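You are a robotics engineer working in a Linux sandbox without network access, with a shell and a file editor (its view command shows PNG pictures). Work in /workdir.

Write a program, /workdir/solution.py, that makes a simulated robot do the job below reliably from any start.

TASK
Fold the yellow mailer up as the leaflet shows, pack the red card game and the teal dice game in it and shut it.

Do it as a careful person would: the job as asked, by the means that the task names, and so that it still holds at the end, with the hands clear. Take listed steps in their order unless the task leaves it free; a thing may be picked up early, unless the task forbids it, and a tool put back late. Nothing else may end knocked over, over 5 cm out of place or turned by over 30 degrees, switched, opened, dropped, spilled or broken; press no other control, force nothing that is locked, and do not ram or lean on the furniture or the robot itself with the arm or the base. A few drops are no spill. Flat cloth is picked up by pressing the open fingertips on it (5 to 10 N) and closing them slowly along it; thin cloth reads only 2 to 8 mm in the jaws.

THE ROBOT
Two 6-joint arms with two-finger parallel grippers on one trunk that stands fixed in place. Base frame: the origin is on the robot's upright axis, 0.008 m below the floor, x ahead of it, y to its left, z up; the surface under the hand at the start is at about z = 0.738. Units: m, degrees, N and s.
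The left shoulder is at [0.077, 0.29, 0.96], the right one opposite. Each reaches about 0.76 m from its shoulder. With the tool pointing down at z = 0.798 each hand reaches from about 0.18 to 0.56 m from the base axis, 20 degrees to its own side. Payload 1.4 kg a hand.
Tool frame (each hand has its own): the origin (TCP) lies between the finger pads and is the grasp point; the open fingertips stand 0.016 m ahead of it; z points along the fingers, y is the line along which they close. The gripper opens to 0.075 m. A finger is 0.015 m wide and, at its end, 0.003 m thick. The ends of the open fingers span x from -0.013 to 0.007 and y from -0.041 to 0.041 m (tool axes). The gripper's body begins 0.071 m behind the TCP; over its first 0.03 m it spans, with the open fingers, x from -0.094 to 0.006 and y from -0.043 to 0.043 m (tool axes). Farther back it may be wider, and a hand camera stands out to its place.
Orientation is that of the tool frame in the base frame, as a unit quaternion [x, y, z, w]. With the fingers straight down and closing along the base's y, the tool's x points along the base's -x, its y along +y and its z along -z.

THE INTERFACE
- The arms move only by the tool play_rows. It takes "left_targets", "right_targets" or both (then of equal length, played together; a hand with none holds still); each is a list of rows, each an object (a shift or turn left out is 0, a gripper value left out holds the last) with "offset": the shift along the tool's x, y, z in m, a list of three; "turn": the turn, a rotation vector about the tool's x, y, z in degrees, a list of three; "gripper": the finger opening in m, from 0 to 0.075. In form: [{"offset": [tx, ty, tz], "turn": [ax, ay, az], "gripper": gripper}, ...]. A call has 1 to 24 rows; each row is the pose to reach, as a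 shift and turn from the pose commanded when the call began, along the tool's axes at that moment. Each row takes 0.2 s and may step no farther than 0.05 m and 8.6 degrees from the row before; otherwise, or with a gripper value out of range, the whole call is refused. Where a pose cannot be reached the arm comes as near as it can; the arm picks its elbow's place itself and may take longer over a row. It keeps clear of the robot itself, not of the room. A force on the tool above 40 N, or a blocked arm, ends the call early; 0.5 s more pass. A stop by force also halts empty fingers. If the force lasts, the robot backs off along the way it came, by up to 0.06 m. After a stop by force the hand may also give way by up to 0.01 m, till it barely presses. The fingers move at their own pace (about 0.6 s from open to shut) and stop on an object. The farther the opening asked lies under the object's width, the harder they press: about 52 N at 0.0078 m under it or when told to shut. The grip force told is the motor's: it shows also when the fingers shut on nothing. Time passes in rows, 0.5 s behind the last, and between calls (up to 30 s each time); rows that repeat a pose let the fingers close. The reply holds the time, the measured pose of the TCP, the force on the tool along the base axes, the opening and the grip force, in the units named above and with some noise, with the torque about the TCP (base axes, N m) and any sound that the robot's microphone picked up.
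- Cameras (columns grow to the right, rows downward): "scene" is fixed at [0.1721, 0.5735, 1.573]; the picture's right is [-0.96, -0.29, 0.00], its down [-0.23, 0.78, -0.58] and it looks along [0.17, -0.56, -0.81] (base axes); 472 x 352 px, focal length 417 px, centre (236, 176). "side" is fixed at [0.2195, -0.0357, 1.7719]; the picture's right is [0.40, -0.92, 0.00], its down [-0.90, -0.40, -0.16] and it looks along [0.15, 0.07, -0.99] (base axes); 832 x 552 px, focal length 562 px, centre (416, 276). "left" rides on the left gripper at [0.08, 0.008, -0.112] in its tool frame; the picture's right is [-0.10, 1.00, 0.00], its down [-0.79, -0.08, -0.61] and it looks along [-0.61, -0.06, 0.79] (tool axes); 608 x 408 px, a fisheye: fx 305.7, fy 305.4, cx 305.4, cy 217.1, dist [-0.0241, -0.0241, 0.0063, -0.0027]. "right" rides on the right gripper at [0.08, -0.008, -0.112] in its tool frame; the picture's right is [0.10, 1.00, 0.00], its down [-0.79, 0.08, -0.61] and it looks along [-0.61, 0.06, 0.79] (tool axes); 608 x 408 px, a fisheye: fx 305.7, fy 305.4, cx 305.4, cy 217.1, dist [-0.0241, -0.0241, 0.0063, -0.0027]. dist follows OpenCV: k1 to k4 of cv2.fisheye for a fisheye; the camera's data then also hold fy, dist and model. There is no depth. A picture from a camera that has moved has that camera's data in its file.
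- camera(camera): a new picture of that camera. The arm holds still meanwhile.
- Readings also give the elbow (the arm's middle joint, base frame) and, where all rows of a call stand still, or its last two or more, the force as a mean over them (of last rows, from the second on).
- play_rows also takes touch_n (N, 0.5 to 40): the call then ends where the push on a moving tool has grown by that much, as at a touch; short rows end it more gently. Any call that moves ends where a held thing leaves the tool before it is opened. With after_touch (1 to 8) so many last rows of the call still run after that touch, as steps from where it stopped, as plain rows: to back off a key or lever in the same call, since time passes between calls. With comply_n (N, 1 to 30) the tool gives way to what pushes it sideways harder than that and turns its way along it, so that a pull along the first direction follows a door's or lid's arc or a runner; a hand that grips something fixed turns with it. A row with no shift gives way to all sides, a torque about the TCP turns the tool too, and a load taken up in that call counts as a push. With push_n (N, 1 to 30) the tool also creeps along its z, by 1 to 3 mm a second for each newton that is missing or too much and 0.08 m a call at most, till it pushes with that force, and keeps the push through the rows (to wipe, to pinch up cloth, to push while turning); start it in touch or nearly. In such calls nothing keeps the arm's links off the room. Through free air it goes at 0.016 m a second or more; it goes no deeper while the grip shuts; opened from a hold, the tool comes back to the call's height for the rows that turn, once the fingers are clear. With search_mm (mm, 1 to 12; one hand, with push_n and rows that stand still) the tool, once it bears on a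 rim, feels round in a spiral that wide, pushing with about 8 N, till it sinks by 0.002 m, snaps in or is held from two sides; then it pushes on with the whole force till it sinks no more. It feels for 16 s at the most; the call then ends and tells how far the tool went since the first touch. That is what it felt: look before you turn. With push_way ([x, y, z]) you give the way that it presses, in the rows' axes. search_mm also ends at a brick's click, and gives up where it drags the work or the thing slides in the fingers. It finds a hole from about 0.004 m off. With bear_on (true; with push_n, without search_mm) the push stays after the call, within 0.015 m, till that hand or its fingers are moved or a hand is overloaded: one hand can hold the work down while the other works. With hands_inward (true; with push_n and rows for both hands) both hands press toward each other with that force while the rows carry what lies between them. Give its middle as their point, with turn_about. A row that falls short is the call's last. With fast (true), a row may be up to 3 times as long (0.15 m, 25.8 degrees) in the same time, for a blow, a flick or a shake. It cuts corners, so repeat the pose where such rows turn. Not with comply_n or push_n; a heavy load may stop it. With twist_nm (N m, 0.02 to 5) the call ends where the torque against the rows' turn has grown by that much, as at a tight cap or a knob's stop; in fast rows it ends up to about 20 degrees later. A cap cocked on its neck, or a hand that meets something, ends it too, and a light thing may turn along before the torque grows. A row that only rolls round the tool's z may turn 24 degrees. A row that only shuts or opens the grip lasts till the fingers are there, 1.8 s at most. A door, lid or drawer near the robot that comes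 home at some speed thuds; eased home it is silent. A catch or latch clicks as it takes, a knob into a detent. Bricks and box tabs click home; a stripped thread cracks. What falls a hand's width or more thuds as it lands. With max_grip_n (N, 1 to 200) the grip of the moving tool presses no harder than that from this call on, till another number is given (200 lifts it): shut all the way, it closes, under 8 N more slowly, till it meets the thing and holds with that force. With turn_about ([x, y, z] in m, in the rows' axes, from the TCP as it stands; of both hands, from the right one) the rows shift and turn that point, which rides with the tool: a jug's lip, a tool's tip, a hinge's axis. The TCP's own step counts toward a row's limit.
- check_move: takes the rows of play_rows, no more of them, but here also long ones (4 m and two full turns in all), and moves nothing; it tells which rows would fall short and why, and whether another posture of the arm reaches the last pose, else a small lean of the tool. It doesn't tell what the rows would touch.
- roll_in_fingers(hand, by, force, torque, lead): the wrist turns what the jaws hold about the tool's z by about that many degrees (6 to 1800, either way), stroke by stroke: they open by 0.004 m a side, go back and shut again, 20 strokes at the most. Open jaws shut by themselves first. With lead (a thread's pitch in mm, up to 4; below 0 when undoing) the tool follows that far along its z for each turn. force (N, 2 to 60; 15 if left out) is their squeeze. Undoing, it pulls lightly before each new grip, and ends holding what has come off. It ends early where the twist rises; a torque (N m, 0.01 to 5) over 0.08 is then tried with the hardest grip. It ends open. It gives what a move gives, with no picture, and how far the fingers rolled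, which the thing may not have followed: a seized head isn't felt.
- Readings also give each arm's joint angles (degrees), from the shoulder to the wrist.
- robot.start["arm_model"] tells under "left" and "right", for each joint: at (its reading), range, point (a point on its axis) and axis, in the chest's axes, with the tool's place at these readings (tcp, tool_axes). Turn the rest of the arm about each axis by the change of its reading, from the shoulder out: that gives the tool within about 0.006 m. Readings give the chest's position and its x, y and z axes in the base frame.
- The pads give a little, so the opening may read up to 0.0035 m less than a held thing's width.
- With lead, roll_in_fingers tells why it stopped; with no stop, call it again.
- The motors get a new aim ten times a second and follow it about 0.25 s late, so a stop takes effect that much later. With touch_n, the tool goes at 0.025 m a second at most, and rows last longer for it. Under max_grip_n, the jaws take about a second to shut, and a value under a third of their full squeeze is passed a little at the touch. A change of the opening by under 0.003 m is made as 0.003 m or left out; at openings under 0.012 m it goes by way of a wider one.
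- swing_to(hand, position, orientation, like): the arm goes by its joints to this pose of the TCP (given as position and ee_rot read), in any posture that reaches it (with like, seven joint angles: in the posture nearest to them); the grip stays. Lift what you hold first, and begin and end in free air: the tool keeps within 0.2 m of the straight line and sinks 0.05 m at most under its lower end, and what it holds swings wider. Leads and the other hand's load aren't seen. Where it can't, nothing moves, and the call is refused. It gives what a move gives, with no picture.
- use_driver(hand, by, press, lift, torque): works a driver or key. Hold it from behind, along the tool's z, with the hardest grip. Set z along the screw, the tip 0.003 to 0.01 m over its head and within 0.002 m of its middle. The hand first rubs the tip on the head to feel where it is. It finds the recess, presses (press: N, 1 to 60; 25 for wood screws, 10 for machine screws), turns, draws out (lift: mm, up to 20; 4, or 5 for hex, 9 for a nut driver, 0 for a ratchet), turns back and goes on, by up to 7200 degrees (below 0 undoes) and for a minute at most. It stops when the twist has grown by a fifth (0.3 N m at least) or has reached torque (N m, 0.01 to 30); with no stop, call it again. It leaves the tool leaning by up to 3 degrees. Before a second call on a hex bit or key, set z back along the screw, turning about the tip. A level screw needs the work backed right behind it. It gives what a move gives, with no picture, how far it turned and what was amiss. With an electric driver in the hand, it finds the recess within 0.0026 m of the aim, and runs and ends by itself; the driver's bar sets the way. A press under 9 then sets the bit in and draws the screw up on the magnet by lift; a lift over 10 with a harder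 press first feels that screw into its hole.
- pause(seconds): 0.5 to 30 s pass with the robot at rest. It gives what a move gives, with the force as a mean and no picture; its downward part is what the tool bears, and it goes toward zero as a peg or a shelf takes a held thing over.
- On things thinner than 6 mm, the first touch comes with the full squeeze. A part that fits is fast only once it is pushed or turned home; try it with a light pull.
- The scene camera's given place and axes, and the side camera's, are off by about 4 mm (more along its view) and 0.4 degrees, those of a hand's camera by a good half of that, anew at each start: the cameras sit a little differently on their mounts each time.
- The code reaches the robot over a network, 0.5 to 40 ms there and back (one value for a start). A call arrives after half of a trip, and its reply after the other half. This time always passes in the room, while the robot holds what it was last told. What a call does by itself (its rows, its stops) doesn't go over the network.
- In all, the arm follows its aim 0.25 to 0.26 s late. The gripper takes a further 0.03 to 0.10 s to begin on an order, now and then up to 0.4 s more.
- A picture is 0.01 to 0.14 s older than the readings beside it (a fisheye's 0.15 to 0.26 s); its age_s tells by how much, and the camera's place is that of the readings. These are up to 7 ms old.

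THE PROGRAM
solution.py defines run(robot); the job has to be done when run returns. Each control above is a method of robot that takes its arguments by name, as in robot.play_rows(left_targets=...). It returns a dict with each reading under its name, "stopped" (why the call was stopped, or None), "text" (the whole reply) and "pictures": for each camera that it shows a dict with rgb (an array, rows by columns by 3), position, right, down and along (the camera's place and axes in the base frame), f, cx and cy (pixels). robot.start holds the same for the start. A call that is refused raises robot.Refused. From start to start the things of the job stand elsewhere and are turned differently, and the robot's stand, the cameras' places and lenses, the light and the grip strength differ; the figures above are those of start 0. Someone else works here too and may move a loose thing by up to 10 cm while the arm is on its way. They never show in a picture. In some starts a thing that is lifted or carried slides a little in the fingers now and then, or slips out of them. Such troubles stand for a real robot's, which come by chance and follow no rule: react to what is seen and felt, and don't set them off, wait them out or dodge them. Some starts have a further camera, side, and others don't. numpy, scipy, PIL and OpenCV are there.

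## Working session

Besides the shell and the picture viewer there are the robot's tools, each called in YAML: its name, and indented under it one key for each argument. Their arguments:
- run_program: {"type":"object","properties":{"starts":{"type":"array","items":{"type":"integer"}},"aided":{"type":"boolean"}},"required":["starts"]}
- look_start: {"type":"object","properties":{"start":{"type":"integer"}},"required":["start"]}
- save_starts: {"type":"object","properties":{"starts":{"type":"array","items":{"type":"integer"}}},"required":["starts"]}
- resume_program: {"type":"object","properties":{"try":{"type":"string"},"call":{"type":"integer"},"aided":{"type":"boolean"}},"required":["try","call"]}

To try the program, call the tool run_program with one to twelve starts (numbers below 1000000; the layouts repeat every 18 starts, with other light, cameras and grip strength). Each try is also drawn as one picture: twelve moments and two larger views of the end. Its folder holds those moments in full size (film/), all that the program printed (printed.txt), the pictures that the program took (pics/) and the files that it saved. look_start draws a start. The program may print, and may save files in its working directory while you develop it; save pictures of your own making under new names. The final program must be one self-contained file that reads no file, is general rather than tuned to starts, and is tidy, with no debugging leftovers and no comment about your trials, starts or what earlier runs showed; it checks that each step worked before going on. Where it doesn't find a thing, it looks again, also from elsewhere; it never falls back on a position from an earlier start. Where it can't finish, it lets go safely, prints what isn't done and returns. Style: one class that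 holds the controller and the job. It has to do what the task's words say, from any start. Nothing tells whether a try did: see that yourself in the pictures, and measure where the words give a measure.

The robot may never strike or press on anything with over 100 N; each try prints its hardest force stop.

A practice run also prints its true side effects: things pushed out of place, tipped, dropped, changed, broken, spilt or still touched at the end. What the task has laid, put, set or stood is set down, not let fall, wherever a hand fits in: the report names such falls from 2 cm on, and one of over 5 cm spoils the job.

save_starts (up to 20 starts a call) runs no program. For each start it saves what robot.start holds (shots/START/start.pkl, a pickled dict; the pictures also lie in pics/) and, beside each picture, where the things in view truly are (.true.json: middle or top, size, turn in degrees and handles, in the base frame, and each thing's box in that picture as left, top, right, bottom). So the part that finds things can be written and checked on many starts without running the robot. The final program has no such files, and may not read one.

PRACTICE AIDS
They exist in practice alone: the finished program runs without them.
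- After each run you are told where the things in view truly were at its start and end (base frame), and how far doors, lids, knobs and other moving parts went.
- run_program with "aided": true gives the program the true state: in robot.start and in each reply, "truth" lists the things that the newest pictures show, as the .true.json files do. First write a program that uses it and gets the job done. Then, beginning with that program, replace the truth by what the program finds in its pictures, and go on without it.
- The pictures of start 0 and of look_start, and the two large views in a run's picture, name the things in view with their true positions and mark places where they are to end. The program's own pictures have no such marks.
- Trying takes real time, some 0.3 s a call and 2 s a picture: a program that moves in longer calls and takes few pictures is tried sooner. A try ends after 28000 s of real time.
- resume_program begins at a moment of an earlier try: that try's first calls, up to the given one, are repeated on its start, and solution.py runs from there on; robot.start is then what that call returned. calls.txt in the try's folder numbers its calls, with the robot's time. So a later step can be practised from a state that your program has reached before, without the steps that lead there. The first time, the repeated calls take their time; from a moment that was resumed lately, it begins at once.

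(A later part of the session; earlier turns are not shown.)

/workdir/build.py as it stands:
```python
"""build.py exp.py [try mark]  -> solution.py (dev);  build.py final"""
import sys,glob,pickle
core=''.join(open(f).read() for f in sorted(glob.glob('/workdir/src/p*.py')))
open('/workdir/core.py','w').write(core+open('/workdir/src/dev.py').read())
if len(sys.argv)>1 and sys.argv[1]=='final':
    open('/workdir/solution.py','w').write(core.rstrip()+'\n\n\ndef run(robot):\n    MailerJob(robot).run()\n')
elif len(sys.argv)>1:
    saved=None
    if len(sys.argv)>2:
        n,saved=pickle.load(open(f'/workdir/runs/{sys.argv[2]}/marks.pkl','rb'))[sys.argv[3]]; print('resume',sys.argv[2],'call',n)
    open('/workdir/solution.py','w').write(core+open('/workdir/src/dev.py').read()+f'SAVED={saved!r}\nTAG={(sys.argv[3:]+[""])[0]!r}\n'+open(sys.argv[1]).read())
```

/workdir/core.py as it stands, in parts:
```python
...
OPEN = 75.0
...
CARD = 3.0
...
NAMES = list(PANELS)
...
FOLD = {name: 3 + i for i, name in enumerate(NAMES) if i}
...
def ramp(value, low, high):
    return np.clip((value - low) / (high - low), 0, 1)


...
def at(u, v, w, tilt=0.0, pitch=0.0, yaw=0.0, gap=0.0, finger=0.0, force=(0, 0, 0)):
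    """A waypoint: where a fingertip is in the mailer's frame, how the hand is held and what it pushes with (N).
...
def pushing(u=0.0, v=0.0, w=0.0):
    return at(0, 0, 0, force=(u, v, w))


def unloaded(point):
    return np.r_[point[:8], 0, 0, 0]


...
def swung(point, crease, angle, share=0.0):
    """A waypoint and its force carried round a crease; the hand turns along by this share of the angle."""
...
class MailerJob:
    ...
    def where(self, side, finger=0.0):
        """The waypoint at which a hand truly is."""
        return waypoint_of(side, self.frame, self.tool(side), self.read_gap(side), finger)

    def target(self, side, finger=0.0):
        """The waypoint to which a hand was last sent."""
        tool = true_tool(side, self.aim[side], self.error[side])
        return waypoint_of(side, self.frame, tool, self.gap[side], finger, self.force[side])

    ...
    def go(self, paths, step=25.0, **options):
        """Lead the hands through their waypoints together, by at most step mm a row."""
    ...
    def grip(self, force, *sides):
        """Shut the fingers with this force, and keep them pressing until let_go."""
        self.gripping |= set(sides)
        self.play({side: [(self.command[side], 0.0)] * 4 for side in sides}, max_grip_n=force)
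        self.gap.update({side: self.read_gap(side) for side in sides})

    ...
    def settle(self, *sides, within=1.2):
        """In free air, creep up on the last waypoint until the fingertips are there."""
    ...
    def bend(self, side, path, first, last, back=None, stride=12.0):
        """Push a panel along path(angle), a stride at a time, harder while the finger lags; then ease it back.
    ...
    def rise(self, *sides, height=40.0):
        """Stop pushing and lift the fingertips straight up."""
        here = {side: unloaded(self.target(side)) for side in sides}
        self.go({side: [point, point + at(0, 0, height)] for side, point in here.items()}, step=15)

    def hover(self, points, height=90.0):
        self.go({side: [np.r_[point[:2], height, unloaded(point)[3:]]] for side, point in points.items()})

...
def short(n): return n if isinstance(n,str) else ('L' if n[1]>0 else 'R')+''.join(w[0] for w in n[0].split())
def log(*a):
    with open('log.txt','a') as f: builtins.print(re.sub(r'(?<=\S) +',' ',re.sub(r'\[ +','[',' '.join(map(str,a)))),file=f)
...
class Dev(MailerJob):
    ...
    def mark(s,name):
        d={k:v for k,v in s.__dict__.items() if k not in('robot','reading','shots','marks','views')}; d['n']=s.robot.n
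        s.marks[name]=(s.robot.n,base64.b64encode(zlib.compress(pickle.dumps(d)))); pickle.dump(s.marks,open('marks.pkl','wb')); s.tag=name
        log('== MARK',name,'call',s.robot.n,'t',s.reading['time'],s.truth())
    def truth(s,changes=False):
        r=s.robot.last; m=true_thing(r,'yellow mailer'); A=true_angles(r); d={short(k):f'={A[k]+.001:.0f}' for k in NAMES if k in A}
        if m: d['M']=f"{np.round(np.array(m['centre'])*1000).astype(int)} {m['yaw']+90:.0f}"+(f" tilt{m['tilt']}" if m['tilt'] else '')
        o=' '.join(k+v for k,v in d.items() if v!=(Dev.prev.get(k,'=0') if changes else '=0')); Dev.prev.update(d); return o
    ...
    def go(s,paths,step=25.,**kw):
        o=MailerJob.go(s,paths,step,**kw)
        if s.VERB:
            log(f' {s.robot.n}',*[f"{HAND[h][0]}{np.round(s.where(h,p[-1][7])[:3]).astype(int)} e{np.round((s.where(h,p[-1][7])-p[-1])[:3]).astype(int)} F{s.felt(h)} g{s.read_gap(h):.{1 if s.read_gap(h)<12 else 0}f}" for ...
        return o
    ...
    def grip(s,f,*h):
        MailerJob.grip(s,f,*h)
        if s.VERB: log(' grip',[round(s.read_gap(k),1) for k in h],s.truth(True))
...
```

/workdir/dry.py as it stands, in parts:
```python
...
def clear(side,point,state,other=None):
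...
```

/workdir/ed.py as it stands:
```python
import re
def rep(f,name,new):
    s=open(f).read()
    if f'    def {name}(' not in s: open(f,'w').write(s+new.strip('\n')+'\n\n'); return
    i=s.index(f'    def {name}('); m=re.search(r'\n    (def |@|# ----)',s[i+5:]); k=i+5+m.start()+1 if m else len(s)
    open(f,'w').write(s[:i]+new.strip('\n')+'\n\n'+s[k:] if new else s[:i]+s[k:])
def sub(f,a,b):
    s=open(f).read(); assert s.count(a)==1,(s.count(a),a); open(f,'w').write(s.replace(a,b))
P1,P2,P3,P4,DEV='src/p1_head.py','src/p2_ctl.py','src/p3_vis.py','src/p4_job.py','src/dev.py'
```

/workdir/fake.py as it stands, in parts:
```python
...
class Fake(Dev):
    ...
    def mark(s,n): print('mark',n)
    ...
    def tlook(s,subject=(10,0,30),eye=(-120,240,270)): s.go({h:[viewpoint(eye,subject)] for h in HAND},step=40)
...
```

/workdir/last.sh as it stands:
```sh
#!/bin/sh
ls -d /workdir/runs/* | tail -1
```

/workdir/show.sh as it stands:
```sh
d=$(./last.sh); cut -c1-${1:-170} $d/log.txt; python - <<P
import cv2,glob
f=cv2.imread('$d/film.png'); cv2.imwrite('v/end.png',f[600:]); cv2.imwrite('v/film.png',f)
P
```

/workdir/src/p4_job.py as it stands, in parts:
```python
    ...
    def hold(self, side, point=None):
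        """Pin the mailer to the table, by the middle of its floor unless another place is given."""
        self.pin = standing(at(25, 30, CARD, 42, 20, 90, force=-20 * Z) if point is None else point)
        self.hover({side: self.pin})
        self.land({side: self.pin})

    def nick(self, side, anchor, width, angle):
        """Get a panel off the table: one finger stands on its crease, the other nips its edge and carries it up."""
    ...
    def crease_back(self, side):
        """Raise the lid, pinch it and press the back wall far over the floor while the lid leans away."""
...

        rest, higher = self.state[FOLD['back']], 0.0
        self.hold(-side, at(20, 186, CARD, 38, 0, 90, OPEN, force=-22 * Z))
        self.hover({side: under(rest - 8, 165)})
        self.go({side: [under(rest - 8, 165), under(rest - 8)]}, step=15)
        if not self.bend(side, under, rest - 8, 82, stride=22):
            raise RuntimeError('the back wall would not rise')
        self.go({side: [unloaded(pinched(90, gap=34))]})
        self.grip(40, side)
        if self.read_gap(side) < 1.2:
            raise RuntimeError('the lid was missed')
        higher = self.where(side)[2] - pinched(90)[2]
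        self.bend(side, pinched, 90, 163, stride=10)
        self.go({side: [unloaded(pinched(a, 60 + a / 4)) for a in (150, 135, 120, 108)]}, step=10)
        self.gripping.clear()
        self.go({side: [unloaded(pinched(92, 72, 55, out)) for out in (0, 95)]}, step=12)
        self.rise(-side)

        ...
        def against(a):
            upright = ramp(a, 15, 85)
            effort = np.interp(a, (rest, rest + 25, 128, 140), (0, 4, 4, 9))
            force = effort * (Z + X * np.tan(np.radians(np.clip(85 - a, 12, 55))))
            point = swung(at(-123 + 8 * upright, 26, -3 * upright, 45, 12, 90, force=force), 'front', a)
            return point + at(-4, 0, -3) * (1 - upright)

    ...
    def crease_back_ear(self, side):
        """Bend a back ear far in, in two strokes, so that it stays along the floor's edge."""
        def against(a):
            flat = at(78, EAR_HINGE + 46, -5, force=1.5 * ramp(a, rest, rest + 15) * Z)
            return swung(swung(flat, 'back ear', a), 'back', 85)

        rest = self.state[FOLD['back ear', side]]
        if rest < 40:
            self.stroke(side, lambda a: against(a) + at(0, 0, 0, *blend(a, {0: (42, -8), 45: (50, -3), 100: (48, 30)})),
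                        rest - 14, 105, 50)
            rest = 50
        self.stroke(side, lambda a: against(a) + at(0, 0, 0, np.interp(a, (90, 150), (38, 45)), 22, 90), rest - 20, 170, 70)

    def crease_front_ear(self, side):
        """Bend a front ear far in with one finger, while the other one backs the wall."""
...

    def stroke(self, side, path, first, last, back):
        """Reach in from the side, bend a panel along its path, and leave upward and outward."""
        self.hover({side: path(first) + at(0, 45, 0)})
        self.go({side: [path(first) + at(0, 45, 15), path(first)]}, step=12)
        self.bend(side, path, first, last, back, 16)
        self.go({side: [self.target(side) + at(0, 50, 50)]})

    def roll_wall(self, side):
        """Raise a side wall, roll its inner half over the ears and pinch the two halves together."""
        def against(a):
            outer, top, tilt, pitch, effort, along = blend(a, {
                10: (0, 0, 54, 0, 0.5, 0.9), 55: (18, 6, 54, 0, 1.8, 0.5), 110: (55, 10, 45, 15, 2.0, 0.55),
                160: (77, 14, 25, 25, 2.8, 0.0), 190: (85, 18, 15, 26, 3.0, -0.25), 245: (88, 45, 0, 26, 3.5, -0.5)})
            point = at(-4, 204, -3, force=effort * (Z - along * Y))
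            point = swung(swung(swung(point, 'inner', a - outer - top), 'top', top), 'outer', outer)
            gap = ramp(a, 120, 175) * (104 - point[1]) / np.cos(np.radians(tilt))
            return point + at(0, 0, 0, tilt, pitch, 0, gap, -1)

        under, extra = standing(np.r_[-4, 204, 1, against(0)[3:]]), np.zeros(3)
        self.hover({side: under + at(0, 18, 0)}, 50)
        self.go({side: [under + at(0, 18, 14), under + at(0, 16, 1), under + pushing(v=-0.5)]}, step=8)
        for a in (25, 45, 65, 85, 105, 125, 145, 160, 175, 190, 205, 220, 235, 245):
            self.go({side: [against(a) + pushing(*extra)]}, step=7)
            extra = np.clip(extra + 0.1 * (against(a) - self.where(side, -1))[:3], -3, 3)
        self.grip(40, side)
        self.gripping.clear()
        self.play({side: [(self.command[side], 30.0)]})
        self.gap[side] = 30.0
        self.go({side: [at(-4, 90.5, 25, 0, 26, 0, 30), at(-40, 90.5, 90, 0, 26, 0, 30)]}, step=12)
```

resume_program:
  try: "039_start3"
  call: 140
  aided: true

```text
start 3: the program ran to its end; ended at 368 s after 118 calls; force stops 0; side effects: none; picture: runs/047_start3/film.png
truly, at the start (base frame, m): yellow mailer middle [0.369, -0.066, 0.733], turned -104.0 degrees; red card game middle [0.392, 0.307, 0.743], turned 127.0 degrees; yellow mailer inside top [0.372, -0.067, 0.735], turned -104.0 degrees; teal dice game middle [0.482, -0.372, 0.744], turned -94.0 degrees; yellow mailer left front ear middle [0.307, 0.071, 0.733], turned to -0.0 degrees (shut 90.0, open 0.0); yellow mailer right outer wall middle [0.339, -0.186, 0.733], turned to 0.0 degrees (shut 90.0, open 0.0); yellow mailer right wall top middle [0.332, -0.218, 0.733], turned to 0.0 degrees (shut 90.0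, open 0.0); yellow mailer left outer wall middle [0.398, 0.053, 0.733], turned to 0.0 degrees (shut 90.0, open 0.0); yellow mailer right back ear middle [0.43, -0.203, 0.733], turned to 0.0 degrees (shut 90.0, open 0.0); yellow mailer left wall top middle [0.405, 0.085, 0.733], turned to 0.0 degrees (shut 90.0, open 0.0); yellow mailer right inner wall middle [0.324, -0.249, 0.733], turned to 0.0 degrees (shut 90.0, open 0.0); yellow mailer left inner wall middle [0.413, 0.117, 0.733], turned to 0.0 degrees (shut 90.0, open 0.0); yellow mailer right front ear middle [0.251, -0.159, 0.733], turned to -0.0 degrees (shut 90.0, open 0.0); yellow mailer front wall middle [0.278, -0.044, 0.733], turned to 0.0 degrees (shut 90.0, open 0.0); yellow mailer back wall middle [0.46, -0.088, 0.733], turned to -0.0 degrees (shut 90.0, open 0.0); yellow mailer left back ear middle [0.486, 0.027, 0.733], turned to 0.0 degrees (shut 90.0, open 0.0)
truly, at the end (base frame, m): yellow mailer middle [0.394, -0.036, 0.733], turned -102.0 degrees; red card game middle [0.392, 0.307, 0.743], turned 127.0 degrees; yellow mailer inside top [0.398, -0.036, 0.735], turned -102.0 degrees; teal dice game middle [0.482, -0.372, 0.744], turned -94.0 degrees; yellow mailer right inner wall middle [0.372, -0.141, 0.802], turned to 63.8 degrees (shut 90.0, open 0.0); yellow mailer right wall top middle [0.368, -0.164, 0.783], turned to 32.5 degrees (shut 90.0, open 0.0); yellow mailer left front ear middle [0.343, 0.094, 0.76], turned to -18.6 degrees (shut 90.0, open 0.0); yellow mailer right front ear middle [0.337, -0.117, 0.765], turned to 88.2 degrees (shut 90.0, open 0.0); yellow mailer right outer wall middle [0.371, -0.145, 0.756], turned to 50.7 degrees (shut 90.0, open 0.0); yellow mailer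 right lid wing middle [0.476, -0.158, 0.846], turned to 7.4 degrees (shut 90.0, open 0.0); yellow mailer left lid wing middle [0.52, 0.044, 0.845], turned to 0.1 degrees (shut 90.0, open 0.0); yellow mailer left outer wall middle [0.419, 0.085, 0.733], turned to 0.1 degrees (shut 90.0, open 0.0); yellow mailer left wall top middle [0.425, 0.117, 0.733], turned to -0.2 degrees (shut 90.0, open 0.0); yellow mailer front wall middle [0.328, -0.022, 0.762], turned to 83.0 degrees (shut 90.0, open 0.0); yellow mailer left inner wall middle [0.432, 0.149, 0.733], turned to 0.2 degrees (shut 90.0, open 0.0); yellow mailer lid middle [0.498, -0.057, 0.844], turned to -26.8 degrees (shut 90.0, open 0.0)
truly, parts that move: yellow mailer left front ear turns from 90 (shut) to 0 (open) degrees: -0 at the start, -18.7 to -0 on the way, -18.6 at the end; yellow mailer right outer wall turns from 90 (shut) to 0 (open) degrees: 0 at the start, -0.1 to 90.4 on the way, 50.7 at the end; yellow mailer right wall top turns from 90 (shut) to 0 (open) degrees: 0 at the start, -0.1 to 66 on the way, 32.5 at the end; yellow mailer left outer wall turns from 90 (shut) to 0 (open) degrees: 0 at the start, -1.3 to 0.4 on the way, 0.1 at the end; yellow mailer right back ear turns from 90 (shut) to 0 (open) degrees: 0 at the start, -74.3 to 0 on the way, -63.5 at the end; yellow mailer left wall top turns from 90 (shut) to 0 (open) degrees: 0 at the start, -0.2 to 0.4 on the way, -0.2 at the end; yellow mailer right inner wall turns from 90 (shut) to 0 (open) degrees: 0 at the start, -0.2 to 118.8 on the way, 63.8 at the end; yellow mailer left inner wall turns from 90 (shut) to 0 (open) degrees: 0 at the start, 0 to 0.7 on the way, 0.2 at the end
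```

```bash
cd /workdir && ./show.sh 150 | tail -n +12 | grep -v MARK
```

```text
 153 r[67 83 98] e[3 3 -3] F[-0.6 0.3 0.4] g34 back=80 M[396 -29 734] -11
 grip [2.2] back=85 lid=6 Rw=0 M[396 -29 733] -11
 155 r[56 82 100] e[2 2 1] F[-2.8 -1. -8. ] g2.2 back=95 lid=0 Lo=-1 Lt=0 Li=1 Rw=1 M[396 -29 734] -11
 156 r[47 81 99] e[1 1 1] F[-3.3 -0.5 -8.5] g2.2 back=102 lid=-3 Lo=-0 Lt=-0 Li=0 Rw=0 M[396 -29 733] -11
 157 r[34 81 96] e[-3 1 0] F[-3.1 -0.5 -10. ] g2.2 back=113 lid=-11 Rw=-0
 158 r[20 81 86] e[-6 1 -4] F[-3.3 1.1 -9.5] g2.2 back=131 lid=-29 Lo=0 Rbe=-0 Rw=-1
 159 r[14 82 80] e[1 2 1] F[-2.5 -0.6 -13.1] g2.2 back=139 lid=-38 Lo=-1 Lt=0 Li=1 Lbe=-4 Rbe=-5 M[396 -29 734] -11
 160 r[9 83 72] e[1 3 1] F[-2.4 -1. -16.9] g2.2 back=143 lid=-43 Lbe=-12 Rbe=-12 Rw=0
 161 r[7 82 70] e[3 2 7] F[-1.9 -2.8 -21.6] g2.2 back=147 lid=-47 Lo=-0 Li=0 Lbe=-21 Rbe=-21 M[396 -29 733] -11
 162 r[7 82 68] e[3 2 8] F[-2.1 -2.7 -22.7] g2.2 back=149 lid=-49 Lo=0 Lt=-0 Lbe=-26 Rbe=-26
 163 r[6 81 67] e[3 1 8] F[-2.3 -2.7 -24.1] g2.2 back=150 lid=-51 Lbe=-32 Rbe=-32
 164 r[6 81 66] e[3 1 8] F[-2.7 -2.3 -24.8] g2.2 back=152 lid=-53 Lbe=-38 Rbe=-38
 165 r[5 81 63] e[2 1 6] F[-3.2 -2.3 -25.7] g2.2 back=155 lid=-56 Lbe=-48 Rbe=-48 Rw=-0
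 166 r[3 81 60] e[0 1 2] F[-3.6 -1.3 -25.3] g2.2 lid=-61 Lbe=-61 Rbe=-61
 167 r[2 81 57] e[-1 1 -1] F[-4.3 -0.3 -24.4] g2.2 lid=-64 Lbe=-74 Rbe=-74
 168 r[45 82 96] e[-3 2 0] F[0.5 -0.7 -0.9] g2.2 back=112 lid=-26 Lbe=-37 Rbe=-37 Rw=0 M[396 -29 734] -11
 169 r[93 174 151] e[1 -1 0] F[0.1 0.2 -0.1] g55 Rw=7 M[396 -29 733] -11
 170 l[21 185 46] e[1 -1 -1] F[0. 0.6 0. ] g75 
look [396.7 -31.1 732.4 -11.2 90.7 86.2 -24.1] d [1.6 -1.4 -0. ] 0.75 306 front=89 lid=-26 Lt=-0 Lfe=-19 Rfe=-19 Rw=7 M[396 -29 733] -11
look [397.6 -36. 732.4 -11.1 90. 85.3 -24.4] d [0.9 -4.9 0.1] 0.74 302 front=89 lid=-26 Lt=-0 Lfe=-19 Ri=16 Rfe=-19 Rw=7 M[395 -34 733] -11
 194 r[83 178 90] e[0 0 0] F[0.1 -0.1 -0.1] g0.0 back=86 M[396 -34 733] -11
 195 r[81 133 13] e[-1 0 -1] F[0.1 0.2 0.2] g0.0 
 196 r[62 137 13] e[-5 0 -2] F[-0.1 0.3 0.7] g0.0 
 197 r[40 130 15] e[-7 -3 -2] F[0.5 0.5 0.5] g0.0 
 198 r[29 118 18] e[0 -1 0] F[0.2 -0. 0. ] g0.0 
 199 r[21 103 19] e[0 0 0] F[0.7 -0.7 -0.1] g0.0 
 200 r[19 88 19] e[0 0 -1] F[0.1 0.1 -0.2] g0.0 
 201 r[22 83 21] e[3 -1 1] F[-0.7 1.1 0.8] g0.0 
 202 r[38 127 18] e[0 0 0] F[0.2 -0.5 -0. ] g0.0 
 203 r[37 177 66] e[0 0 -2] F[0.4 0.2 0.3] g0.0 
 204 r[48 178 90] e[0 0 0] F[0. 0.1 -0.3] g0.0 
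 205 r[50 133 17] e[2 0 0] F[-0.4 0.6 0.8] g0.0 
 206 r[34 125 17] e[0 1 -1] F[-0. 0.6 0.5] g0.0 
 207 r[21 105 20] e[-4 -7 1] F[-0.1 0.1 0.7] g0.0 
 208 r[23 84 23] e[4 -5 4] F[0.1 0.3 0.6] g0.0 
 209 r[26 65 21] e[2 -3 2] F[-0.2 0.9 0.9] g0.0 
 210 r[37 55 18] e[0 1 0] F[0.3 -0. -0.2] g0.0 
 211 r[50 47 17] e[0 1 0] F[0.5 -0.3 -0.4] g0.0 
 212 r[23 112 18] e[-2 0 -1] F[-0.2 0.3 0.3] g0.0 
 213 r[24 161 69] e[-1 -1 0] F[0. 0.2 0.2] g0.0 
look [396.6 -34.9 732.4 -10.8 81.1 84.3 -24.6] d [-1.1 1.1 0.3] 0.63 267 front=82 lid=-26 Lt=-0 Lfe=-19 Ri=16 Rfe=89 Rw=7 M[396 -34 733] -10
 236 r[-3 222 50] e[1 0 0] F[0.1 0.1 -0. ] g0.0 
 237 r[-4 203 6] e[0 -1 2] F[0.1 -1.1 -0.4] g0.0 Ro=1 Rt=1 Ri=18
 238 r[-6 199 26] e[-2 -3 2] F[-0. 0. 0.3] g0.0 Ro=7 Rt=3 Ri=21
 239 r[-6 190 46] e[-2 -2 0] F[-0. 0.2 0.7] g0.0 Ro=14 Rt=6 Ri=26
 240 r[-4 176 66] e[0 0 -3] F[0.2 -0.9 0.9] g0.0 Ro=24 Rt=8 Ri=31
 241 r[-4 153 85] e[0 0 -2] F[0.5 -1.3 -0.3] g0.0 Ro=39 Rt=9 Ri=33
 242 r[-4 129 94] e[0 3 -4] F[-0.2 -0.5 -0.1] g0.0 Ro=56 Ri=32
 243 r[-5 105 94] e[-1 3 -5] F[-0.1 -0.5 0. ] g0.0 Ro=73 Rt=8 Ri=29 Rbe=-38
 244 r[-4 81 93] e[0 1 0] F[0.8 -1.8 -1.8] g13 back=83 Ro=85 Rt=12 Ri=36 Rbe=-44
 245 r[-3 68 85] e[1 2 0] F[0.8 -1.8 -2.2] g30 Rt=25 Ri=44
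 246 r[-2 57 76] e[2 -1 1] F[0.5 -0.8 -2. ] g49 Rt=39 Ri=48
 247 r[-2 54 63] e[2 1 0] F[0.3 -0.8 -2.4] g52 Ro=84 Rt=56
 248 r[-2 53 53] e[2 1 2] F[0.2 -0.7 -3.3] g52 Rt=66 Ri=52 Rfe=88
 249 r[-2 50 43] e[2 -6 3] F[0. 1.3 -2.4] g49 Ro=85 Rt=62 Ri=66 Rfe=89
 250 r[-4 60 33] e[0 -2 1] F[0.1 2.1 -3.2] g42 front=83 Ro=87 Rt=55 Ri=90 Rbe=-48 M[395 -35 733] -11
 251 r[-4 74 23] e[0 6 -3] F[-0.7 2.4 -1.3] g36 back=84 lid=-27 Ro=89 Rt=59 Ri=107 Rbe=-54
 grip [8.6] Ro=90 Rt=61 Ri=119 Rfe=90 Rbe=-63 M[394 -36 733] -11
 254 r[-40 91 89] e[0 1 -1] F[-0.2 -0.1 0.4] g30 back=83 Ro=51 Rt=33 Ri=64 Rfe=88 M[394 -36 733] -12
 255 l[24 29 87] e[-1 -1 -1] F[-0. 0.8 0.2] g0.0 
look [395.4 -36.3 732.4 -12. 82.1 81.4 -26. ] d [-1.1 -1.4 -1.2] 0.64 277 front=83 lid=-27 Lt=-0 Lfe=-19 Ro=51 Rt=33 Ri=64 Rfe=88 Rw=7 M[394 -36 733] 
EXC AssertionError() ['experiment:975', 'chk:965']
END t 367.4 calls 258 front=83 lid=-27 Lt=-0 Lfe=-19 Ro=51 Rt=33 Ri=64 Rfe=88 Rw=7 M[394 -36 733] -12
```

```bash
cd /workdir && python - <<'E'
from ed import *
sub(P4,"160: (77, 14, 25, 25, 2.8, 0.0), 190: (85, 18, 15, 26, 3.0, -0.25), 245: (88, 45, 0, 26, 3.5, -0.5)})","160: (88, 33, 25, 25, 2.8, 0.0), 190: (91, 58, 15, 26, 3.2, -0.4), 250: (91, 88, 0, 26, 3.5, -0.6)})")
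sub(P4,"235, 245)","235, 250)")
sub(P4,"""        self.grip(40, side)
        self.gripping.clear()""","""        self.grip(12, side)
        self.hook(side)
        self.gripping.clear()""")
E
cat > e12.py <<'E'
def hook(j,W):
    j.rise(-W,height=90); p=at(42,-89,64,50,-5,90)
    j.go({-W:[p+at(0,0,30),p+at(0,0,8)]}); j.settle(-W)
    for f in (4,8,12,18): j.go({-W:[p+pushing(w=-f)]},step=8)
    j.rise(-W); j.go({-W:[at(25,30,100,42,20,90)]})
Dev.hook=hook
def experiment(j):
    j.hold(1); j.VERB=True; j.roll_wall(-1)
E
python build.py && python fake.py e12.py 047_start3 ears ; python build.py e12.py 047_start3 ears
```

```text
call 237 right card 4 table row 9 ['roll_wall'] [ -4 204   3  54   0   0   0]
call 253 hands -2 at 5/6 margin 56 e [25 30 98 42 20 90  0]
call 254 left card 0 lid row 5 ['roll_wall'] [ 42 -89  72  50  -5  90   0]
call 254 hands -33 at 1/4 margin 42 y [ 42 -89  72  50  -5  90   0]
call 255 left card 0 lid row 1 ['roll_wall'] [ 42 -89  64  50  -5  90   0]
call 255 hands -11 at 0/2 margin 45 y [ 42 -89  64  50  -5  90   0]
call 256 left card 0 lid row 1 ['roll_wall'] [ 42 -89  64  50  -5  90   0]
call 256 hands 1 at 0/2 margin 47 y [ 42 -89  64  50  -5  90   0]
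call 257 left card 0 lid row 1 ['roll_wall'] [ 42 -89  64  50  -5  90   0]
call 257 hands 2 at 1/2 margin 49 y [ 42 -89  64  50  -5  90   0]
call 258 left card 0 lid row 1 ['roll_wall'] [ 42 -89  64  50  -5  90   0]
call 258 hands 2 at 0/2 margin 47 p [ 42 -89  64  50  -5  90   0]
call 259 left card 0 lid row 1 ['rise', 'roll_wall'] [ 42 -89 104  50  -5  90   0]
call 259 hands -30 at 2/4 margin 42 y [ 42 -89 104  50  -5  90   0]
call 260 hands -33 at 1/3 margin 47 y [ 25  30 100  42  20  90   0]
call 261 hands 2 at 0/1 margin 40 C [-4 85 20  0 26  0 38]
call 262 hands 9 at 0/5 margin 30 C [-40  90  90   0  26   0  30]
resume 047_start3 call 231
```

```bash
cd /workdir && cat > e12.py <<'E'
def hook(j,W):
    p=np.r_[j.where(W)[:3],j.target(W)[3:8],0,0,0]
    for f in (5,10,15,20): j.go({W:[p+pushing(w=-f)]},step=8)
    j.grip(50,W)
Dev.hook=hook
def experiment(j):
    j.hold(1); j.VERB=True; j.roll_wall(-1)
E
python build.py e12.py 047_start3 ears
```

```text
resume 047_start3 call 231
```

resume_program:
  try: "047_start3"
  call: 231
  aided: true

```text
start 3: the program ran to its end; ended at 359 s after 21 calls; force stops 1, the hardest at 48 N; side effects: mailer is still touched; mailer right inner is still touched; picture: runs/048_start3/film.png
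truly, at the start (base frame, m): yellow mailer middle [0.369, -0.066, 0.733], turned -104.0 degrees; red card game middle [0.392, 0.307, 0.743], turned 127.0 degrees; yellow mailer inside top [0.372, -0.067, 0.735], turned -104.0 degrees; teal dice game middle [0.482, -0.372, 0.744], turned -94.0 degrees; yellow mailer left front ear middle [0.307, 0.071, 0.733], turned to -0.0 degrees (shut 90.0, open 0.0); yellow mailer right outer wall middle [0.339, -0.186, 0.733], turned to 0.0 degrees (shut 90.0, open 0.0); yellow mailer right wall top middle [0.332, -0.218, 0.733], turned to 0.0 degrees (shut 90.0, open 0.0); yellow mailer left outer wall middle [0.398, 0.053, 0.733], turned to 0.0 degrees (shut 90.0, open 0.0); yellow mailer right back ear middle [0.43, -0.203, 0.733], turned to 0.0 degrees (shut 90.0, open 0.0); yellow mailer left wall top middle [0.405, 0.085, 0.733], turned to 0.0 degrees (shut 90.0, open 0.0); yellow mailer right inner wall middle [0.324, -0.249, 0.733], turned to 0.0 degrees (shut 90.0, open 0.0); yellow mailer left inner wall middle [0.413, 0.117, 0.733], turned to 0.0 degrees (shut 90.0, open 0.0); yellow mailer right front ear middle [0.251, -0.159, 0.733], turned to -0.0 degrees (shut 90.0, open 0.0); yellow mailer front wall middle [0.278, -0.044, 0.733], turned to 0.0 degrees (shut 90.0, open 0.0); yellow mailer back wall middle [0.46, -0.088, 0.733], turned to -0.0 degrees (shut 90.0, open 0.0); yellow mailer left back ear middle [0.486, 0.027, 0.733], turned to 0.0 degrees (shut 90.0, open 0.0)
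truly, at the end (base frame, m): yellow mailer middle [0.397, -0.034, 0.733], turned -100.0 degrees; red card game middle [0.392, 0.307, 0.743], turned 127.0 degrees; yellow mailer inside top [0.401, -0.035, 0.735], turned -100.0 degrees; teal dice game middle [0.482, -0.372, 0.744], turned -94.0 degrees; yellow mailer right wall top middle [0.379, -0.131, 0.793], turned to 82.9 degrees (shut 90.0, open 0.0); yellow mailer right inner wall middle [0.385, -0.1, 0.788], turned to 26.7 degrees (shut 90.0, open 0.0); yellow mailer right outer wall middle [0.379, -0.13, 0.763], turned to 81.9 degrees (shut 90.0, open 0.0); yellow mailer right front ear middle [0.344, -0.117, 0.764], turned to 88.7 degrees (shut 90.0, open 0.0); yellow mailer back wall middle [0.463, -0.046, 0.763], turned to 82.7 degrees (shut 90.0, open 0.0); yellow mailer left outer wall middle [0.418, 0.087, 0.733], turned to 0.0 degrees (shut 90.0, open 0.0); yellow mailer left back ear middle [0.5, 0.061, 0.759], turned to -37.5 degrees (shut 90.0, open 0.0); yellow mailer front wall middle [0.331, -0.023, 0.762], turned to 85.7 degrees (shut 90.0, open 0.0); yellow mailer right back ear middle [0.463, -0.159, 0.759], turned to -43.1 degrees (shut 90.0, open 0.0); yellow mailer left wall top middle [0.424, 0.119, 0.733], turned to -0.2 degrees (shut 90.0, open 0.0); yellow mailer right lid wing middle [0.482, -0.155, 0.846], turned to 7.4 degrees (shut 90.0, open 0.0); yellow mailer left front ear middle [0.343, 0.094, 0.761], turned to -18.6 degrees (shut 90.0, open 0.0)
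truly, parts that move: yellow mailer left front ear turns from 90 (shut) to 0 (open) degrees: -0 at the start, -18.7 to -0 on the way, -18.6 at the end; yellow mailer right outer wall turns from 90 (shut) to 0 (open) degrees: 0 at the start, -0.1 to 85.4 on the way, 81.9 at the end; yellow mailer right wall top turns from 90 (shut) to 0 (open) degrees: 0 at the start, -0.1 to 86.5 on the way, 82.9 at the end; yellow mailer left outer wall turns from 90 (shut) to 0 (open) degrees: 0 at the start, -1.3 to 0.4 on the way, 0 at the end; yellow mailer right back ear turns from 90 (shut) to 0 (open) degrees: 0 at the start, -74.3 to 0 on the way, -43.1 at the end; yellow mailer left wall top turns from 90 (shut) to 0 (open) degrees: 0 at the start, -0.2 to 0.4 on the way, -0.2 at the end; yellow mailer right inner wall turns from 90 (shut) to 0 (open) degrees: 0 at the start, -0.2 to 43.1 on the way, 26.7 at the end; yellow mailer left inner wall turns from 90 (shut) to 0 (open) degrees: 0 at the start, 0 to 0.7 on the way, 0.2 at the end
```

```bash
cd /workdir && ./show.sh 150 | tail -n +8 | grep -v MARK
```

```text
 243 r[-4 100 98] e[0 3 -3] F[-0. -1.2 -0.6] g0.0 back=85 Ro=75 Rt=8 Ri=30 Rbe=-39
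 244 r[-4 72 93] e[0 2 -2] F[0.1 -1.4 -1.2] g18 back=83 Ro=85 Rt=15 Ri=41 Rbe=-43
 245 r[-3 53 91] e[1 2 5] F[2.2 -5.1 -6.4] g42 Rt=27 Ri=43
 246 r[-4 30 92] e[0 -15 19] F[3.9 -4.2 -9.3] g62 Ro=84 Rt=76 Ri=30 M[396 -34 733] -10
 247 r[-3 26 89] e[1 -16 28] F[6.1 -6.2 -17.7] g64 Ro=85 Rt=78 Ri=28 M[397 -34 733] -10
 248 r[-4 28 80] e[0 -16 32] F[7.2 -5.1 -23.4] g60 front=83 Ro=84 Rt=80 Ri=27
 249 r[-4 33 73] e[0 -16 37] F[9.1 -5.1 -29. ] g55 Rt=82 Ri=26
 250 r[-5 41 68] e[-1 -15 40] F[9.9 -3.7 -32.7] g46 front=84 Ro=85 Rt=84 Ri=25 M[397 -35 733] -10
 251 r[-4 50 64] e[0 -17 44] F[10.7 -1.4 -34.6] g37 front=85 Rt=87
  STOP 252 row 1 (right hand): the force on the tool passed its limit [-1.5, 0.7, 2.4] [-1.2, 0.9, 5.5]
EXC RuntimeError('a move ended early') ['experiment:967', 'roll_wall:877', 'grip:941', 'grip:439', 'play:944', 'play:434']
END t 359.1 calls 252 front=86 back=83 Lt=-0 Lfe=-19 Lbe=-37 Ro=82 Rt=83 Ri=27 Rfe=89 Rbe=-43 Rw=7 M[397 -34 733] -10
```

```bash
cd /workdir && python - <<'E'
from ed import *
sub(P4,"ramp(a, 120, 175) * (104 - point[1])","ramp(a, 115, 140) * (108 - point[1])")
sub(P4,"""            extra = np.clip(extra + 0.1 * (against(a) - self.where(side, -1))[:3], -3, 3)
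""","""            behind = (against(a) - self.where(side, -1))[:3]
            extra = np.clip(extra + 0.1 * behind, -3, 3)
            if np.linalg.norm(behind) > 22:
                raise RuntimeError('a side wall would not roll over')
""")
rep(P4,'stroke','''
    def stroke(self, side, path, first, last, back):
        """Reach in from the side, bend a panel along its path, and leave outward and upward."""
        def outside(point, up):
            return unloaded(point) + at(0, 172 - point[1], up)

        self.hover({side: outside(path(first), 0)})
        self.go({side: [outside(path(first), 15), path(first)]}, step=12)
        self.bend(side, path, first, last, back, 16)
        self.go({side: [outside(self.target(side), 30), outside(self.target(side), 55)]})

    def square(self, side, wall):
        """Push the front or back wall upright again after the work on its ear has left it leaning out."""
        point = at(-102, 66, -4, 45, 12, 90) if wall == 'front' else at(102, 66, -6, 58, -5)
        self.stroke(side, lambda a: swung(point + pushing(w=1.8 * ramp(a, 70, 88)), wall, a), 52, 94, 68)
''')
sub(P4,"rest - 14, 105, 50)","rest - 25, 105, 50)")
E
cat > e10.py <<'E'
def guess(j,**k):
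    for n in NAMES:
        if short(n) in k: j.state[FOLD[n]]=k[short(n)]
def chk(j,tag,low,**k):
    j.VERB=False; guess(j,**k); j.tlook(); j.mark(tag)
    assert min(j.state[FOLD[n]] for n in NAMES if short(n)==list(k)[0])>=low and j.agree>.5
def hook(j,W):
    p=np.r_[j.where(W)[:3],j.target(W)[3:8],0,0,0]
    for f in (6,12,18): j.go({W:[p+pushing(w=-f)]},step=8)
    j.grip(50,W)
Dev.hook=hook
def V(j,f,*a): j.VERB=True; f(*a); j.VERB=False
def experiment(j):
    W=-1; j.VERB=False; T=['front','back','flap','ears','wall']; k=T.index(j.tag)
    if k<1: j.crease_back(W); chk(j,'back',74,back=84,lid=-30)
    if k<2:
        j.go({-W:[at(-20,260,150,25,10,60,OPEN)]}); j.nick(W,at(-10,151,CARD,0,17,0,0,-1),56,44); chk(j,'flap',9,Ri=13)
    if k<3:
        guess(j,Rbe=-36,Lbe=-36); j.hold(-W); V(j,j.crease_back_ear,W); guess(j,Rbe=86); V(j,j.square,W,'back'); j.crease_front_ear(W); guess(j,Rfe=86); V(j,j.square,W,'front'); j.rise(-W,height=80); chk(j,'ears',60,Rbe=86,Rfe=88)
    if k<4:
        j.hold(-W); V(j,j.roll_wall,W); j.rise(-W,height=80); chk(j,'wall',70,Ro=90,Rt=90,Ri=90)
E
python - <<'E'
import os; os.chdir('/workdir')
from ed import *
sub(DEV,"log('== MARK',name,'call',s.robot.n,'t',s.reading['time'],s.truth())","log('== MARK',name,s.robot.n)")
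E
python build.py && python fake.py e10.py 047_start3 flap ; python build.py e10.py 047_start3 flap
```

```text
call 219 right card 2 Rw row 13 ['square', 'stroke'] [93 66 27 58 -5  0  0]
call 220 right card -0 Rw row 2 ['bend', 'square', 'stroke'] [81 66 36 58 -5  0  0]
call 221 right card -1 Rw row 0 ['bend', 'square', 'stroke'] [69 66 40 58 -5  0  0]
call 222 right card -1 Rw row 2 ['bend', 'square', 'stroke'] [85 66 34 58 -5  0  0]
call 223 right card 5 Rw row 0 ['square', 'stroke'] [ 85 172  89  58  -5   0   0]
call 225 hands 141 at 5/6 margin 5 e [-94 122  15  34  16  90   0]
call 234 right card 7 front row 3 ['bend', 'stroke', 'crease_front_ear'] [-53  56  22  47   4  90  35]
call 235 right card 6 front row 3 ['bend', 'stroke', 'crease_front_ear'] [-60  48  22  47   3  90  22]
call 236 right card 4 front row 1 ['bend', 'stroke', 'crease_front_ear'] [-63  46  22  47   3  90  17]
call 237 right card 7 front row 3 ['bend', 'stroke', 'crease_front_ear'] [-52 111  20  45   7  90  54]
call 240 hands 99 at 6/7 margin 5 e [-92  66  28  45  12  90   0]
call 242 right card -0 front row 2 ['bend', 'square', 'stroke'] [-67  66  40  45  12  90   0]
call 243 right card -0 front row 0 ['bend', 'square', 'stroke'] [-83  66  35  45  12  90   0]
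mark ears
call 252 right card 4 table row 9 ['roll_wall'] [ -4 204   3  54   0   0   0]
mark wall
resume 047_start3 call 189
```

resume_program:
  try: "047_start3"
  call: 189
  aided: true

```text
start 3: the program ran to its end; ended at 397 s after 83 calls; force stops 1, the hardest at 64 N; side effects: mailer is still touched; picture: runs/049_start3/film.png
truly, at the start (base frame, m): yellow mailer middle [0.369, -0.066, 0.733], turned -104.0 degrees; red card game middle [0.392, 0.307, 0.743], turned 127.0 degrees; yellow mailer inside top [0.372, -0.067, 0.735], turned -104.0 degrees; teal dice game middle [0.482, -0.372, 0.744], turned -94.0 degrees; yellow mailer left front ear middle [0.307, 0.071, 0.733], turned to -0.0 degrees (shut 90.0, open 0.0); yellow mailer right outer wall middle [0.339, -0.186, 0.733], turned to 0.0 degrees (shut 90.0, open 0.0); yellow mailer right wall top middle [0.332, -0.218, 0.733], turned to 0.0 degrees (shut 90.0, open 0.0); yellow mailer left outer wall middle [0.398, 0.053, 0.733], turned to 0.0 degrees (shut 90.0, open 0.0); yellow mailer right back ear middle [0.43, -0.203, 0.733], turned to 0.0 degrees (shut 90.0, open 0.0); yellow mailer left wall top middle [0.405, 0.085, 0.733], turned to 0.0 degrees (shut 90.0, open 0.0); yellow mailer right inner wall middle [0.324, -0.249, 0.733], turned to 0.0 degrees (shut 90.0, open 0.0); yellow mailer left inner wall middle [0.413, 0.117, 0.733], turned to 0.0 degrees (shut 90.0, open 0.0); yellow mailer right front ear middle [0.251, -0.159, 0.733], turned to -0.0 degrees (shut 90.0, open 0.0); yellow mailer front wall middle [0.278, -0.044, 0.733], turned to 0.0 degrees (shut 90.0, open 0.0); yellow mailer back wall middle [0.46, -0.088, 0.733], turned to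 -0.0 degrees (shut 90.0, open 0.0); yellow mailer left back ear middle [0.486, 0.027, 0.733], turned to 0.0 degrees (shut 90.0, open 0.0)
truly, at the end (base frame, m): yellow mailer middle [0.397, -0.035, 0.733], turned -100.0 degrees; red card game middle [0.392, 0.307, 0.743], turned 127.0 degrees; yellow mailer inside top [0.401, -0.036, 0.735], turned -100.0 degrees; teal dice game middle [0.482, -0.372, 0.744], turned -94.0 degrees; yellow mailer right front ear middle [0.346, -0.117, 0.762], turned to 89.6 degrees (shut 90.0, open 0.0); yellow mailer right outer wall middle [0.381, -0.127, 0.763], turned to 89.6 degrees (shut 90.0, open 0.0); yellow mailer right inner wall middle [0.382, -0.12, 0.764], turned to 98.9 degrees (shut 90.0, open 0.0); yellow mailer right wall top middle [0.381, -0.124, 0.793], turned to 80.3 degrees (shut 90.0, open 0.0); yellow mailer right back ear middle [0.417, -0.13, 0.763], turned to 89.6 degrees (shut 90.0, open 0.0); yellow mailer back wall middle [0.461, -0.046, 0.763], turned to 87.6 degrees (shut 90.0, open 0.0); yellow mailer left outer wall middle [0.418, 0.086, 0.733], turned to 0.0 degrees (shut 90.0, open 0.0); yellow mailer left back ear middle [0.498, 0.062, 0.761], turned to -37.4 degrees (shut 90.0, open 0.0); yellow mailer front wall middle [0.333, -0.024, 0.763], turned to 88.9 degrees (shut 90.0, open 0.0); yellow mailer left wall top middle [0.424, 0.119, 0.733], turned to -0.2 degrees (shut 90.0, open 0.0); yellow mailer left front ear middle [0.344, 0.093, 0.761], turned to -18.6 degrees (shut 90.0, open 0.0); yellow mailer lid middle [0.492, -0.052, 0.847], turned to -26.3 degrees (shut 90.0, open 0.0)
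truly, parts that move: yellow mailer left front ear turns from 90 (shut) to 0 (open) degrees: -0 at the start, -18.7 to -0 on the way, -18.6 at the end; yellow mailer right outer wall turns from 90 (shut) to 0 (open) degrees: 0 at the start, -0.1 to 90.4 on the way, 89.6 at the end; yellow mailer right wall top turns from 90 (shut) to 0 (open) degrees: 0 at the start, -0.1 to 98.2 on the way, 80.3 at the end; yellow mailer left outer wall turns from 90 (shut) to 0 (open) degrees: 0 at the start, -1.3 to 0.4 on the way, 0 at the end; yellow mailer right back ear turns from 90 (shut) to 0 (open) degrees: 0 at the start, -74.3 to 167 on the way, 89.6 at the end; yellow mailer left wall top turns from 90 (shut) to 0 (open) degrees: 0 at the start, -0.2 to 0.4 on the way, -0.2 at the end; yellow mailer right inner wall turns from 90 (shut) to 0 (open) degrees: 0 at the start, -0.2 to 100.2 on the way, 98.9 at the end; yellow mailer left inner wall turns from 90 (shut) to 0 (open) degrees: 0 at the start, 0 to 0.7 on the way, 0.2 at the end
```

```bash
cd /workdir && ./show.sh 150 | sed 's/ e\[[^]]*\]//; s/ g0.0//'
```

```text
 194 r[109 172 91] F[0.2 -0.2 -0.2] front=89 back=86 lid=-26 Lt=-0 Lfe=-19 Lbe=-37 Ri=16 Rbe=-37 Rw=7 M[395 -34 733] -11
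 195 r[109 106 13] F[-0.3 0.3 -0. ] M[396 -34 733] -11
 196 r[99 120 9] F[0.3 0.3 0.5] Rbe=-29
 197 r[78 131 10] F[-0.1 0.9 0.7] Rbe=-7
 198 r[61 136 12] F[-0.4 0.8 1.1] Rbe=14
 199 r[47 132 15] F[-0.5 0.7 0.9] Rfe=-19 Rbe=32
 200 r[37 125 17] F[-0.6 -0.2 0.4] Rbe=45
 201 r[27 114 18] F[-0.3 -0.1 0.4] Rbe=63
 202 r[21 100 18] F[-0.4 0.1 0.8] Rbe=82
 203 r[19 84 18] F[-0.2 -0. 0.3] back=85 Rbe=100
 204 r[53 134 17] F[0. 0.4 -0. ] back=83 Rbe=49
 205 r[54 172 70] F[0.4 0.1 0.1] 
 206 r[48 172 89] F[-0.7 0.6 1. ] 
 207 r[48 133 16] F[-0.1 0.3 0.4] 
 208 r[36 125 18] F[-0.2 0.1 0.6] Rbe=61
 209 r[24 107 21] F[0. -0.8 -0.3] Rbe=80
 210 r[23 88 23] F[-0.7 0.1 1.3] Rbe=99
 211 r[24 75 18] F[-0.5 -0.2 1.2] back=82 Rbe=117
 212 r[31 60 18] F[-0.2 0.5 1.6] Rbe=138
 213 r[43 49 16] F[-0.1 0.7 1.5] Rbe=158
 214 r[51 46 16] F[0.7 0.2 0.2] Rbe=167
 215 r[24 111 19] F[-0.2 0.7 0.5] Rbe=86
 216 r[24 171 74] F[-0. 0.4 0.1] 
 217 r[94 172 91] F[0. -0.2 0. ] 
 218 r[94 66 28] F[-0.4 0.4 -0.3] Rw=8
 219 r[78 66 34] F[0.4 -0.4 -0. ] back=88 Rw=12
 220 r[69 67 38] F[-1.7 0.3 0.1] back=92 lid=-25 Rw=16
 221 r[85 66 34] F[0. -0.1 0.1] back=88 lid=-26 Rw=12
 222 r[86 172 88] F[0. -0.1 -0.1] 
 237 r[-92 172 91] F[0.8 -1.6 -2.2] front=82 Rfe=88 M[396 -34 733] -10
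 238 r[-91 66 28] F[-0.6 0.8 1.2] 
 239 r[-75 63 41] F[0.7 -0.6 -0.9] front=84
 240 r[-67 64 42] F[2.2 -1.1 -2. ] front=92
 241 r[-85 68 33] F[0.1 0.1 -0. ] front=89
 242 r[-83 171 92] F[0.6 -1.6 -2. ] 
look [395.7 -34.6 732.4 -10.8 90. 86.3 -24.6] d [-2. 1.4 0.4] 0.91 387 front=89 Lt=-0 Lfe=-19 Ri=16 Rfe=88 Rbe=86 Rw=12 M[396 -34 733] -10
== MARK ears 246
 251 r[-3 223 49] F[0.2 -0.7 -0.4] 
 252 r[-6 203 4] F[0. -0.3 0.2] Rt=1 Ri=17
 253 r[-6 198 25] F[-0.2 0.7 0.9] Ro=7 Rt=3 Ri=21
 254 r[-6 190 45] F[-0.4 0.7 1.2] Ro=14 Rt=6 Ri=26
 255 r[-5 176 65] F[0.4 -0.6 0.9] Ro=25 Rt=8 Ri=30
 256 r[-4 154 85] F[0.6 -1.6 -0.1] Ro=40 Rt=9 Ri=31
 257 r[-3 128 95] F[-0.3 -0.4 0.1] Ro=57
 258 r[-5 100 98] F[0.2 -0.8 -0.8] g5.8 back=87 Ro=76 Rt=8 Ri=30 Rbe=88
 259 r[-4 68 96] F[0.3 0. -0.9] g45 Ro=90 Rt=11 Ri=35 Rfe=90 Rbe=90
 260 r[-3 53 85] F[0.5 -1.2 -2. ] g63 Rt=22 Ri=47
 261 r[-3 48 73] F[0.3 -1.2 -2.1] g66 Rt=37 Ri=50
 262 r[-3 42 60] F[-0.2 -0.6 -1.5] g69 Rt=52
 263 r[-3 45 47] F[-0.4 0.2 -1.4] g66 Rt=66
 264 r[-3 50 35] F[-0.5 1. -1. ] g60 Ro=89 Rt=81 Ri=51
 265 r[-3 58 26] F[-0.3 1.2 -1.3] g52 Rt=93 Ri=53 Rbe=89
 266 r[-3 68 20] F[-0.1 1.8 -1.7] g41 Rt=98 Ri=62 Rbe=90
 grip [24.5] Rt=96 Ri=65 M[396 -35 733] -10
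 268 r[-4 81 20] F[0.1 0.4 -5.9] g24 Rt=95 Ri=66
 269 r[-4 80 20] F[0.2 0.4 -12.1] g24 
 270 r[-4 80 20] F[-0.2 0.7 -17.4] g25 Ri=67
  KEY 271 heard click, click
 grip [8.6] Ro=90 Rt=80 Ri=100 M[396 -34 733] -10
  STOP 272 row 1 (right hand): the force on the tool passed its limit [0.1, 1.6, 3.4] [-1.7, -2.8, 2.8]
EXC RuntimeError('a move ended early') ['experiment:992', 'V:983', 'roll_wall:891', 'play:955', 'play:434']
END t 396.8 calls 272 front=89 back=88 lid=-26 Lt=-0 Lfe=-19 Lbe=-37 Ro=90 Rt=80 Ri=99 Rfe=90 Rbe=90 M[397 -35 733] -10
```

```bash
cd /workdir && python - <<'E'
from ed import *
sub(P4,"""        self.grip(12, side)
        self.hook(side)
""","""        self.grip(200, side)
""")
sub(P4,"at(102, 66, -6, 58, -5)","at(97, 78, -6, 66, -3)")
sub(P4,"at(25, 30, CARD, 42, 20, 90,","at(25, 20, CARD, 38, 20, 90,")
E
cat > e10.py <<'E'
def guess(j,**k):
    for n in NAMES:
        if short(n) in k: j.state[FOLD[n]]=k[short(n)]
def chk(j,tag,low,**k):
    j.VERB=False; guess(j,**k); j.tlook(); j.mark(tag)
    assert min(j.state[FOLD[n]] for n in NAMES if short(n)==list(k)[0])>=low and j.agree>.5
def V(j,f,*a): j.VERB=True; f(*a); j.VERB=False
def experiment(j):
    j.VERB=False; T=['ears','wall','flap2','ears2','tray']; k=T.index(j.tag)
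    if k<1: j.hold(1); j.roll_wall(-1); j.rise(1,height=80); chk(j,'wall',70,Ro=90,Rt=85,Ri=95)
    W=1
    if k<2:
        j.go({-W:[at(-20,260,150,25,10,60,OPEN)]}); j.nick(W,at(-10,151,CARD,0,17,0,0,-1),56,44); chk(j,'flap2',9,Li=13)
    if k<3:
        j.hold(-W); j.crease_back_ear(W); guess(j,Lbe=86); j.crease_front_ear(W); guess(j,Lfe=86); j.rise(-W,height=80); chk(j,'ears2',60,Lbe=86,Lfe=88)
    if k<4:
        j.hold(-W); j.roll_wall(W); j.rise(-W,height=80); chk(j,'tray',70,Lo=90,Lt=85,Li=95)
E
python build.py && python fake.py e10.py 049_start3 ears ; python build.py e10.py 049_start3 ears
```

```text
call 252 right card 4 table row 9 ['roll_wall'] [ -4 204   3  54   0   0   0]
call 270 hands 19 at 4/5 margin 59 e [25 20 87 38 20 90  0]
call 271 hands 9 at 0/7 margin 33 C [-65 123 192  24  12  64  75] [-65 123 192  24  12  64  75]
mark wall
call 280 left card 6 back row 7 ['nick'] [-10 173  24 -41  17   0  58]
call 281 left card 6 back row 0 ['nick'] [-10 179  11 -13  17   0  58]
mark flap2
call 289 hands 172 at 0/7 margin 2 p [ 69 170  49  42  -5   2   0]
call 290 hands 184 at 5/6 margin 2 p [ 38 112  -7  42 -13  -5   0]
call 291 left card -5 table row 1 ['bend', 'crease_back_ear', 'stroke'] [ 38 124  -6  42 -13  -5   0]
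call 291 hands 183 at 0/6 margin 2 p [ 38 124  -6  42 -13  -5   0]
call 292 left card 1 table row 0 ['bend', 'crease_back_ear', 'stroke'] [ 37 136  -5  43 -13  -5   0]
call 292 hands 195 at 1/5 margin 2 p [ 37 136  -5  43 -13  -5   0]
call 293 left card 7 table row 0 ['crease_back_ear', 'stroke'] [ 53 173  10  42  -9  -1   0]
call 293 hands 227 at 0/2 margin 2 p [ 53 173  10  42  -9  -1   0]
call 315 left card 7 front row 3 ['bend', 'crease_front_ear', 'stroke'] [-54  55  22  47   4  90  34]
call 316 left card 6 front row 1 ['bend', 'crease_front_ear', 'stroke'] [-61  48  22  47   3  90  21]
call 317 left card 4 front row 0 ['bend', 'crease_front_ear', 'stroke'] [-63  46  22  47   3  90  17]
call 318 left card 7 front row 3 ['bend', 'crease_front_ear', 'stroke'] [-52 111  20  45   7  90  54]
mark ears2
call 327 left card 4 table row 9 ['roll_wall'] [ -4 204   3  54   0   0   0]
call 346 hands 15 at 0/7 margin 42 p [-65 123 192  24  12  64  75] [-65 123 192  24  12  64  75]
mark tray
resume 049_start3 call 246
```

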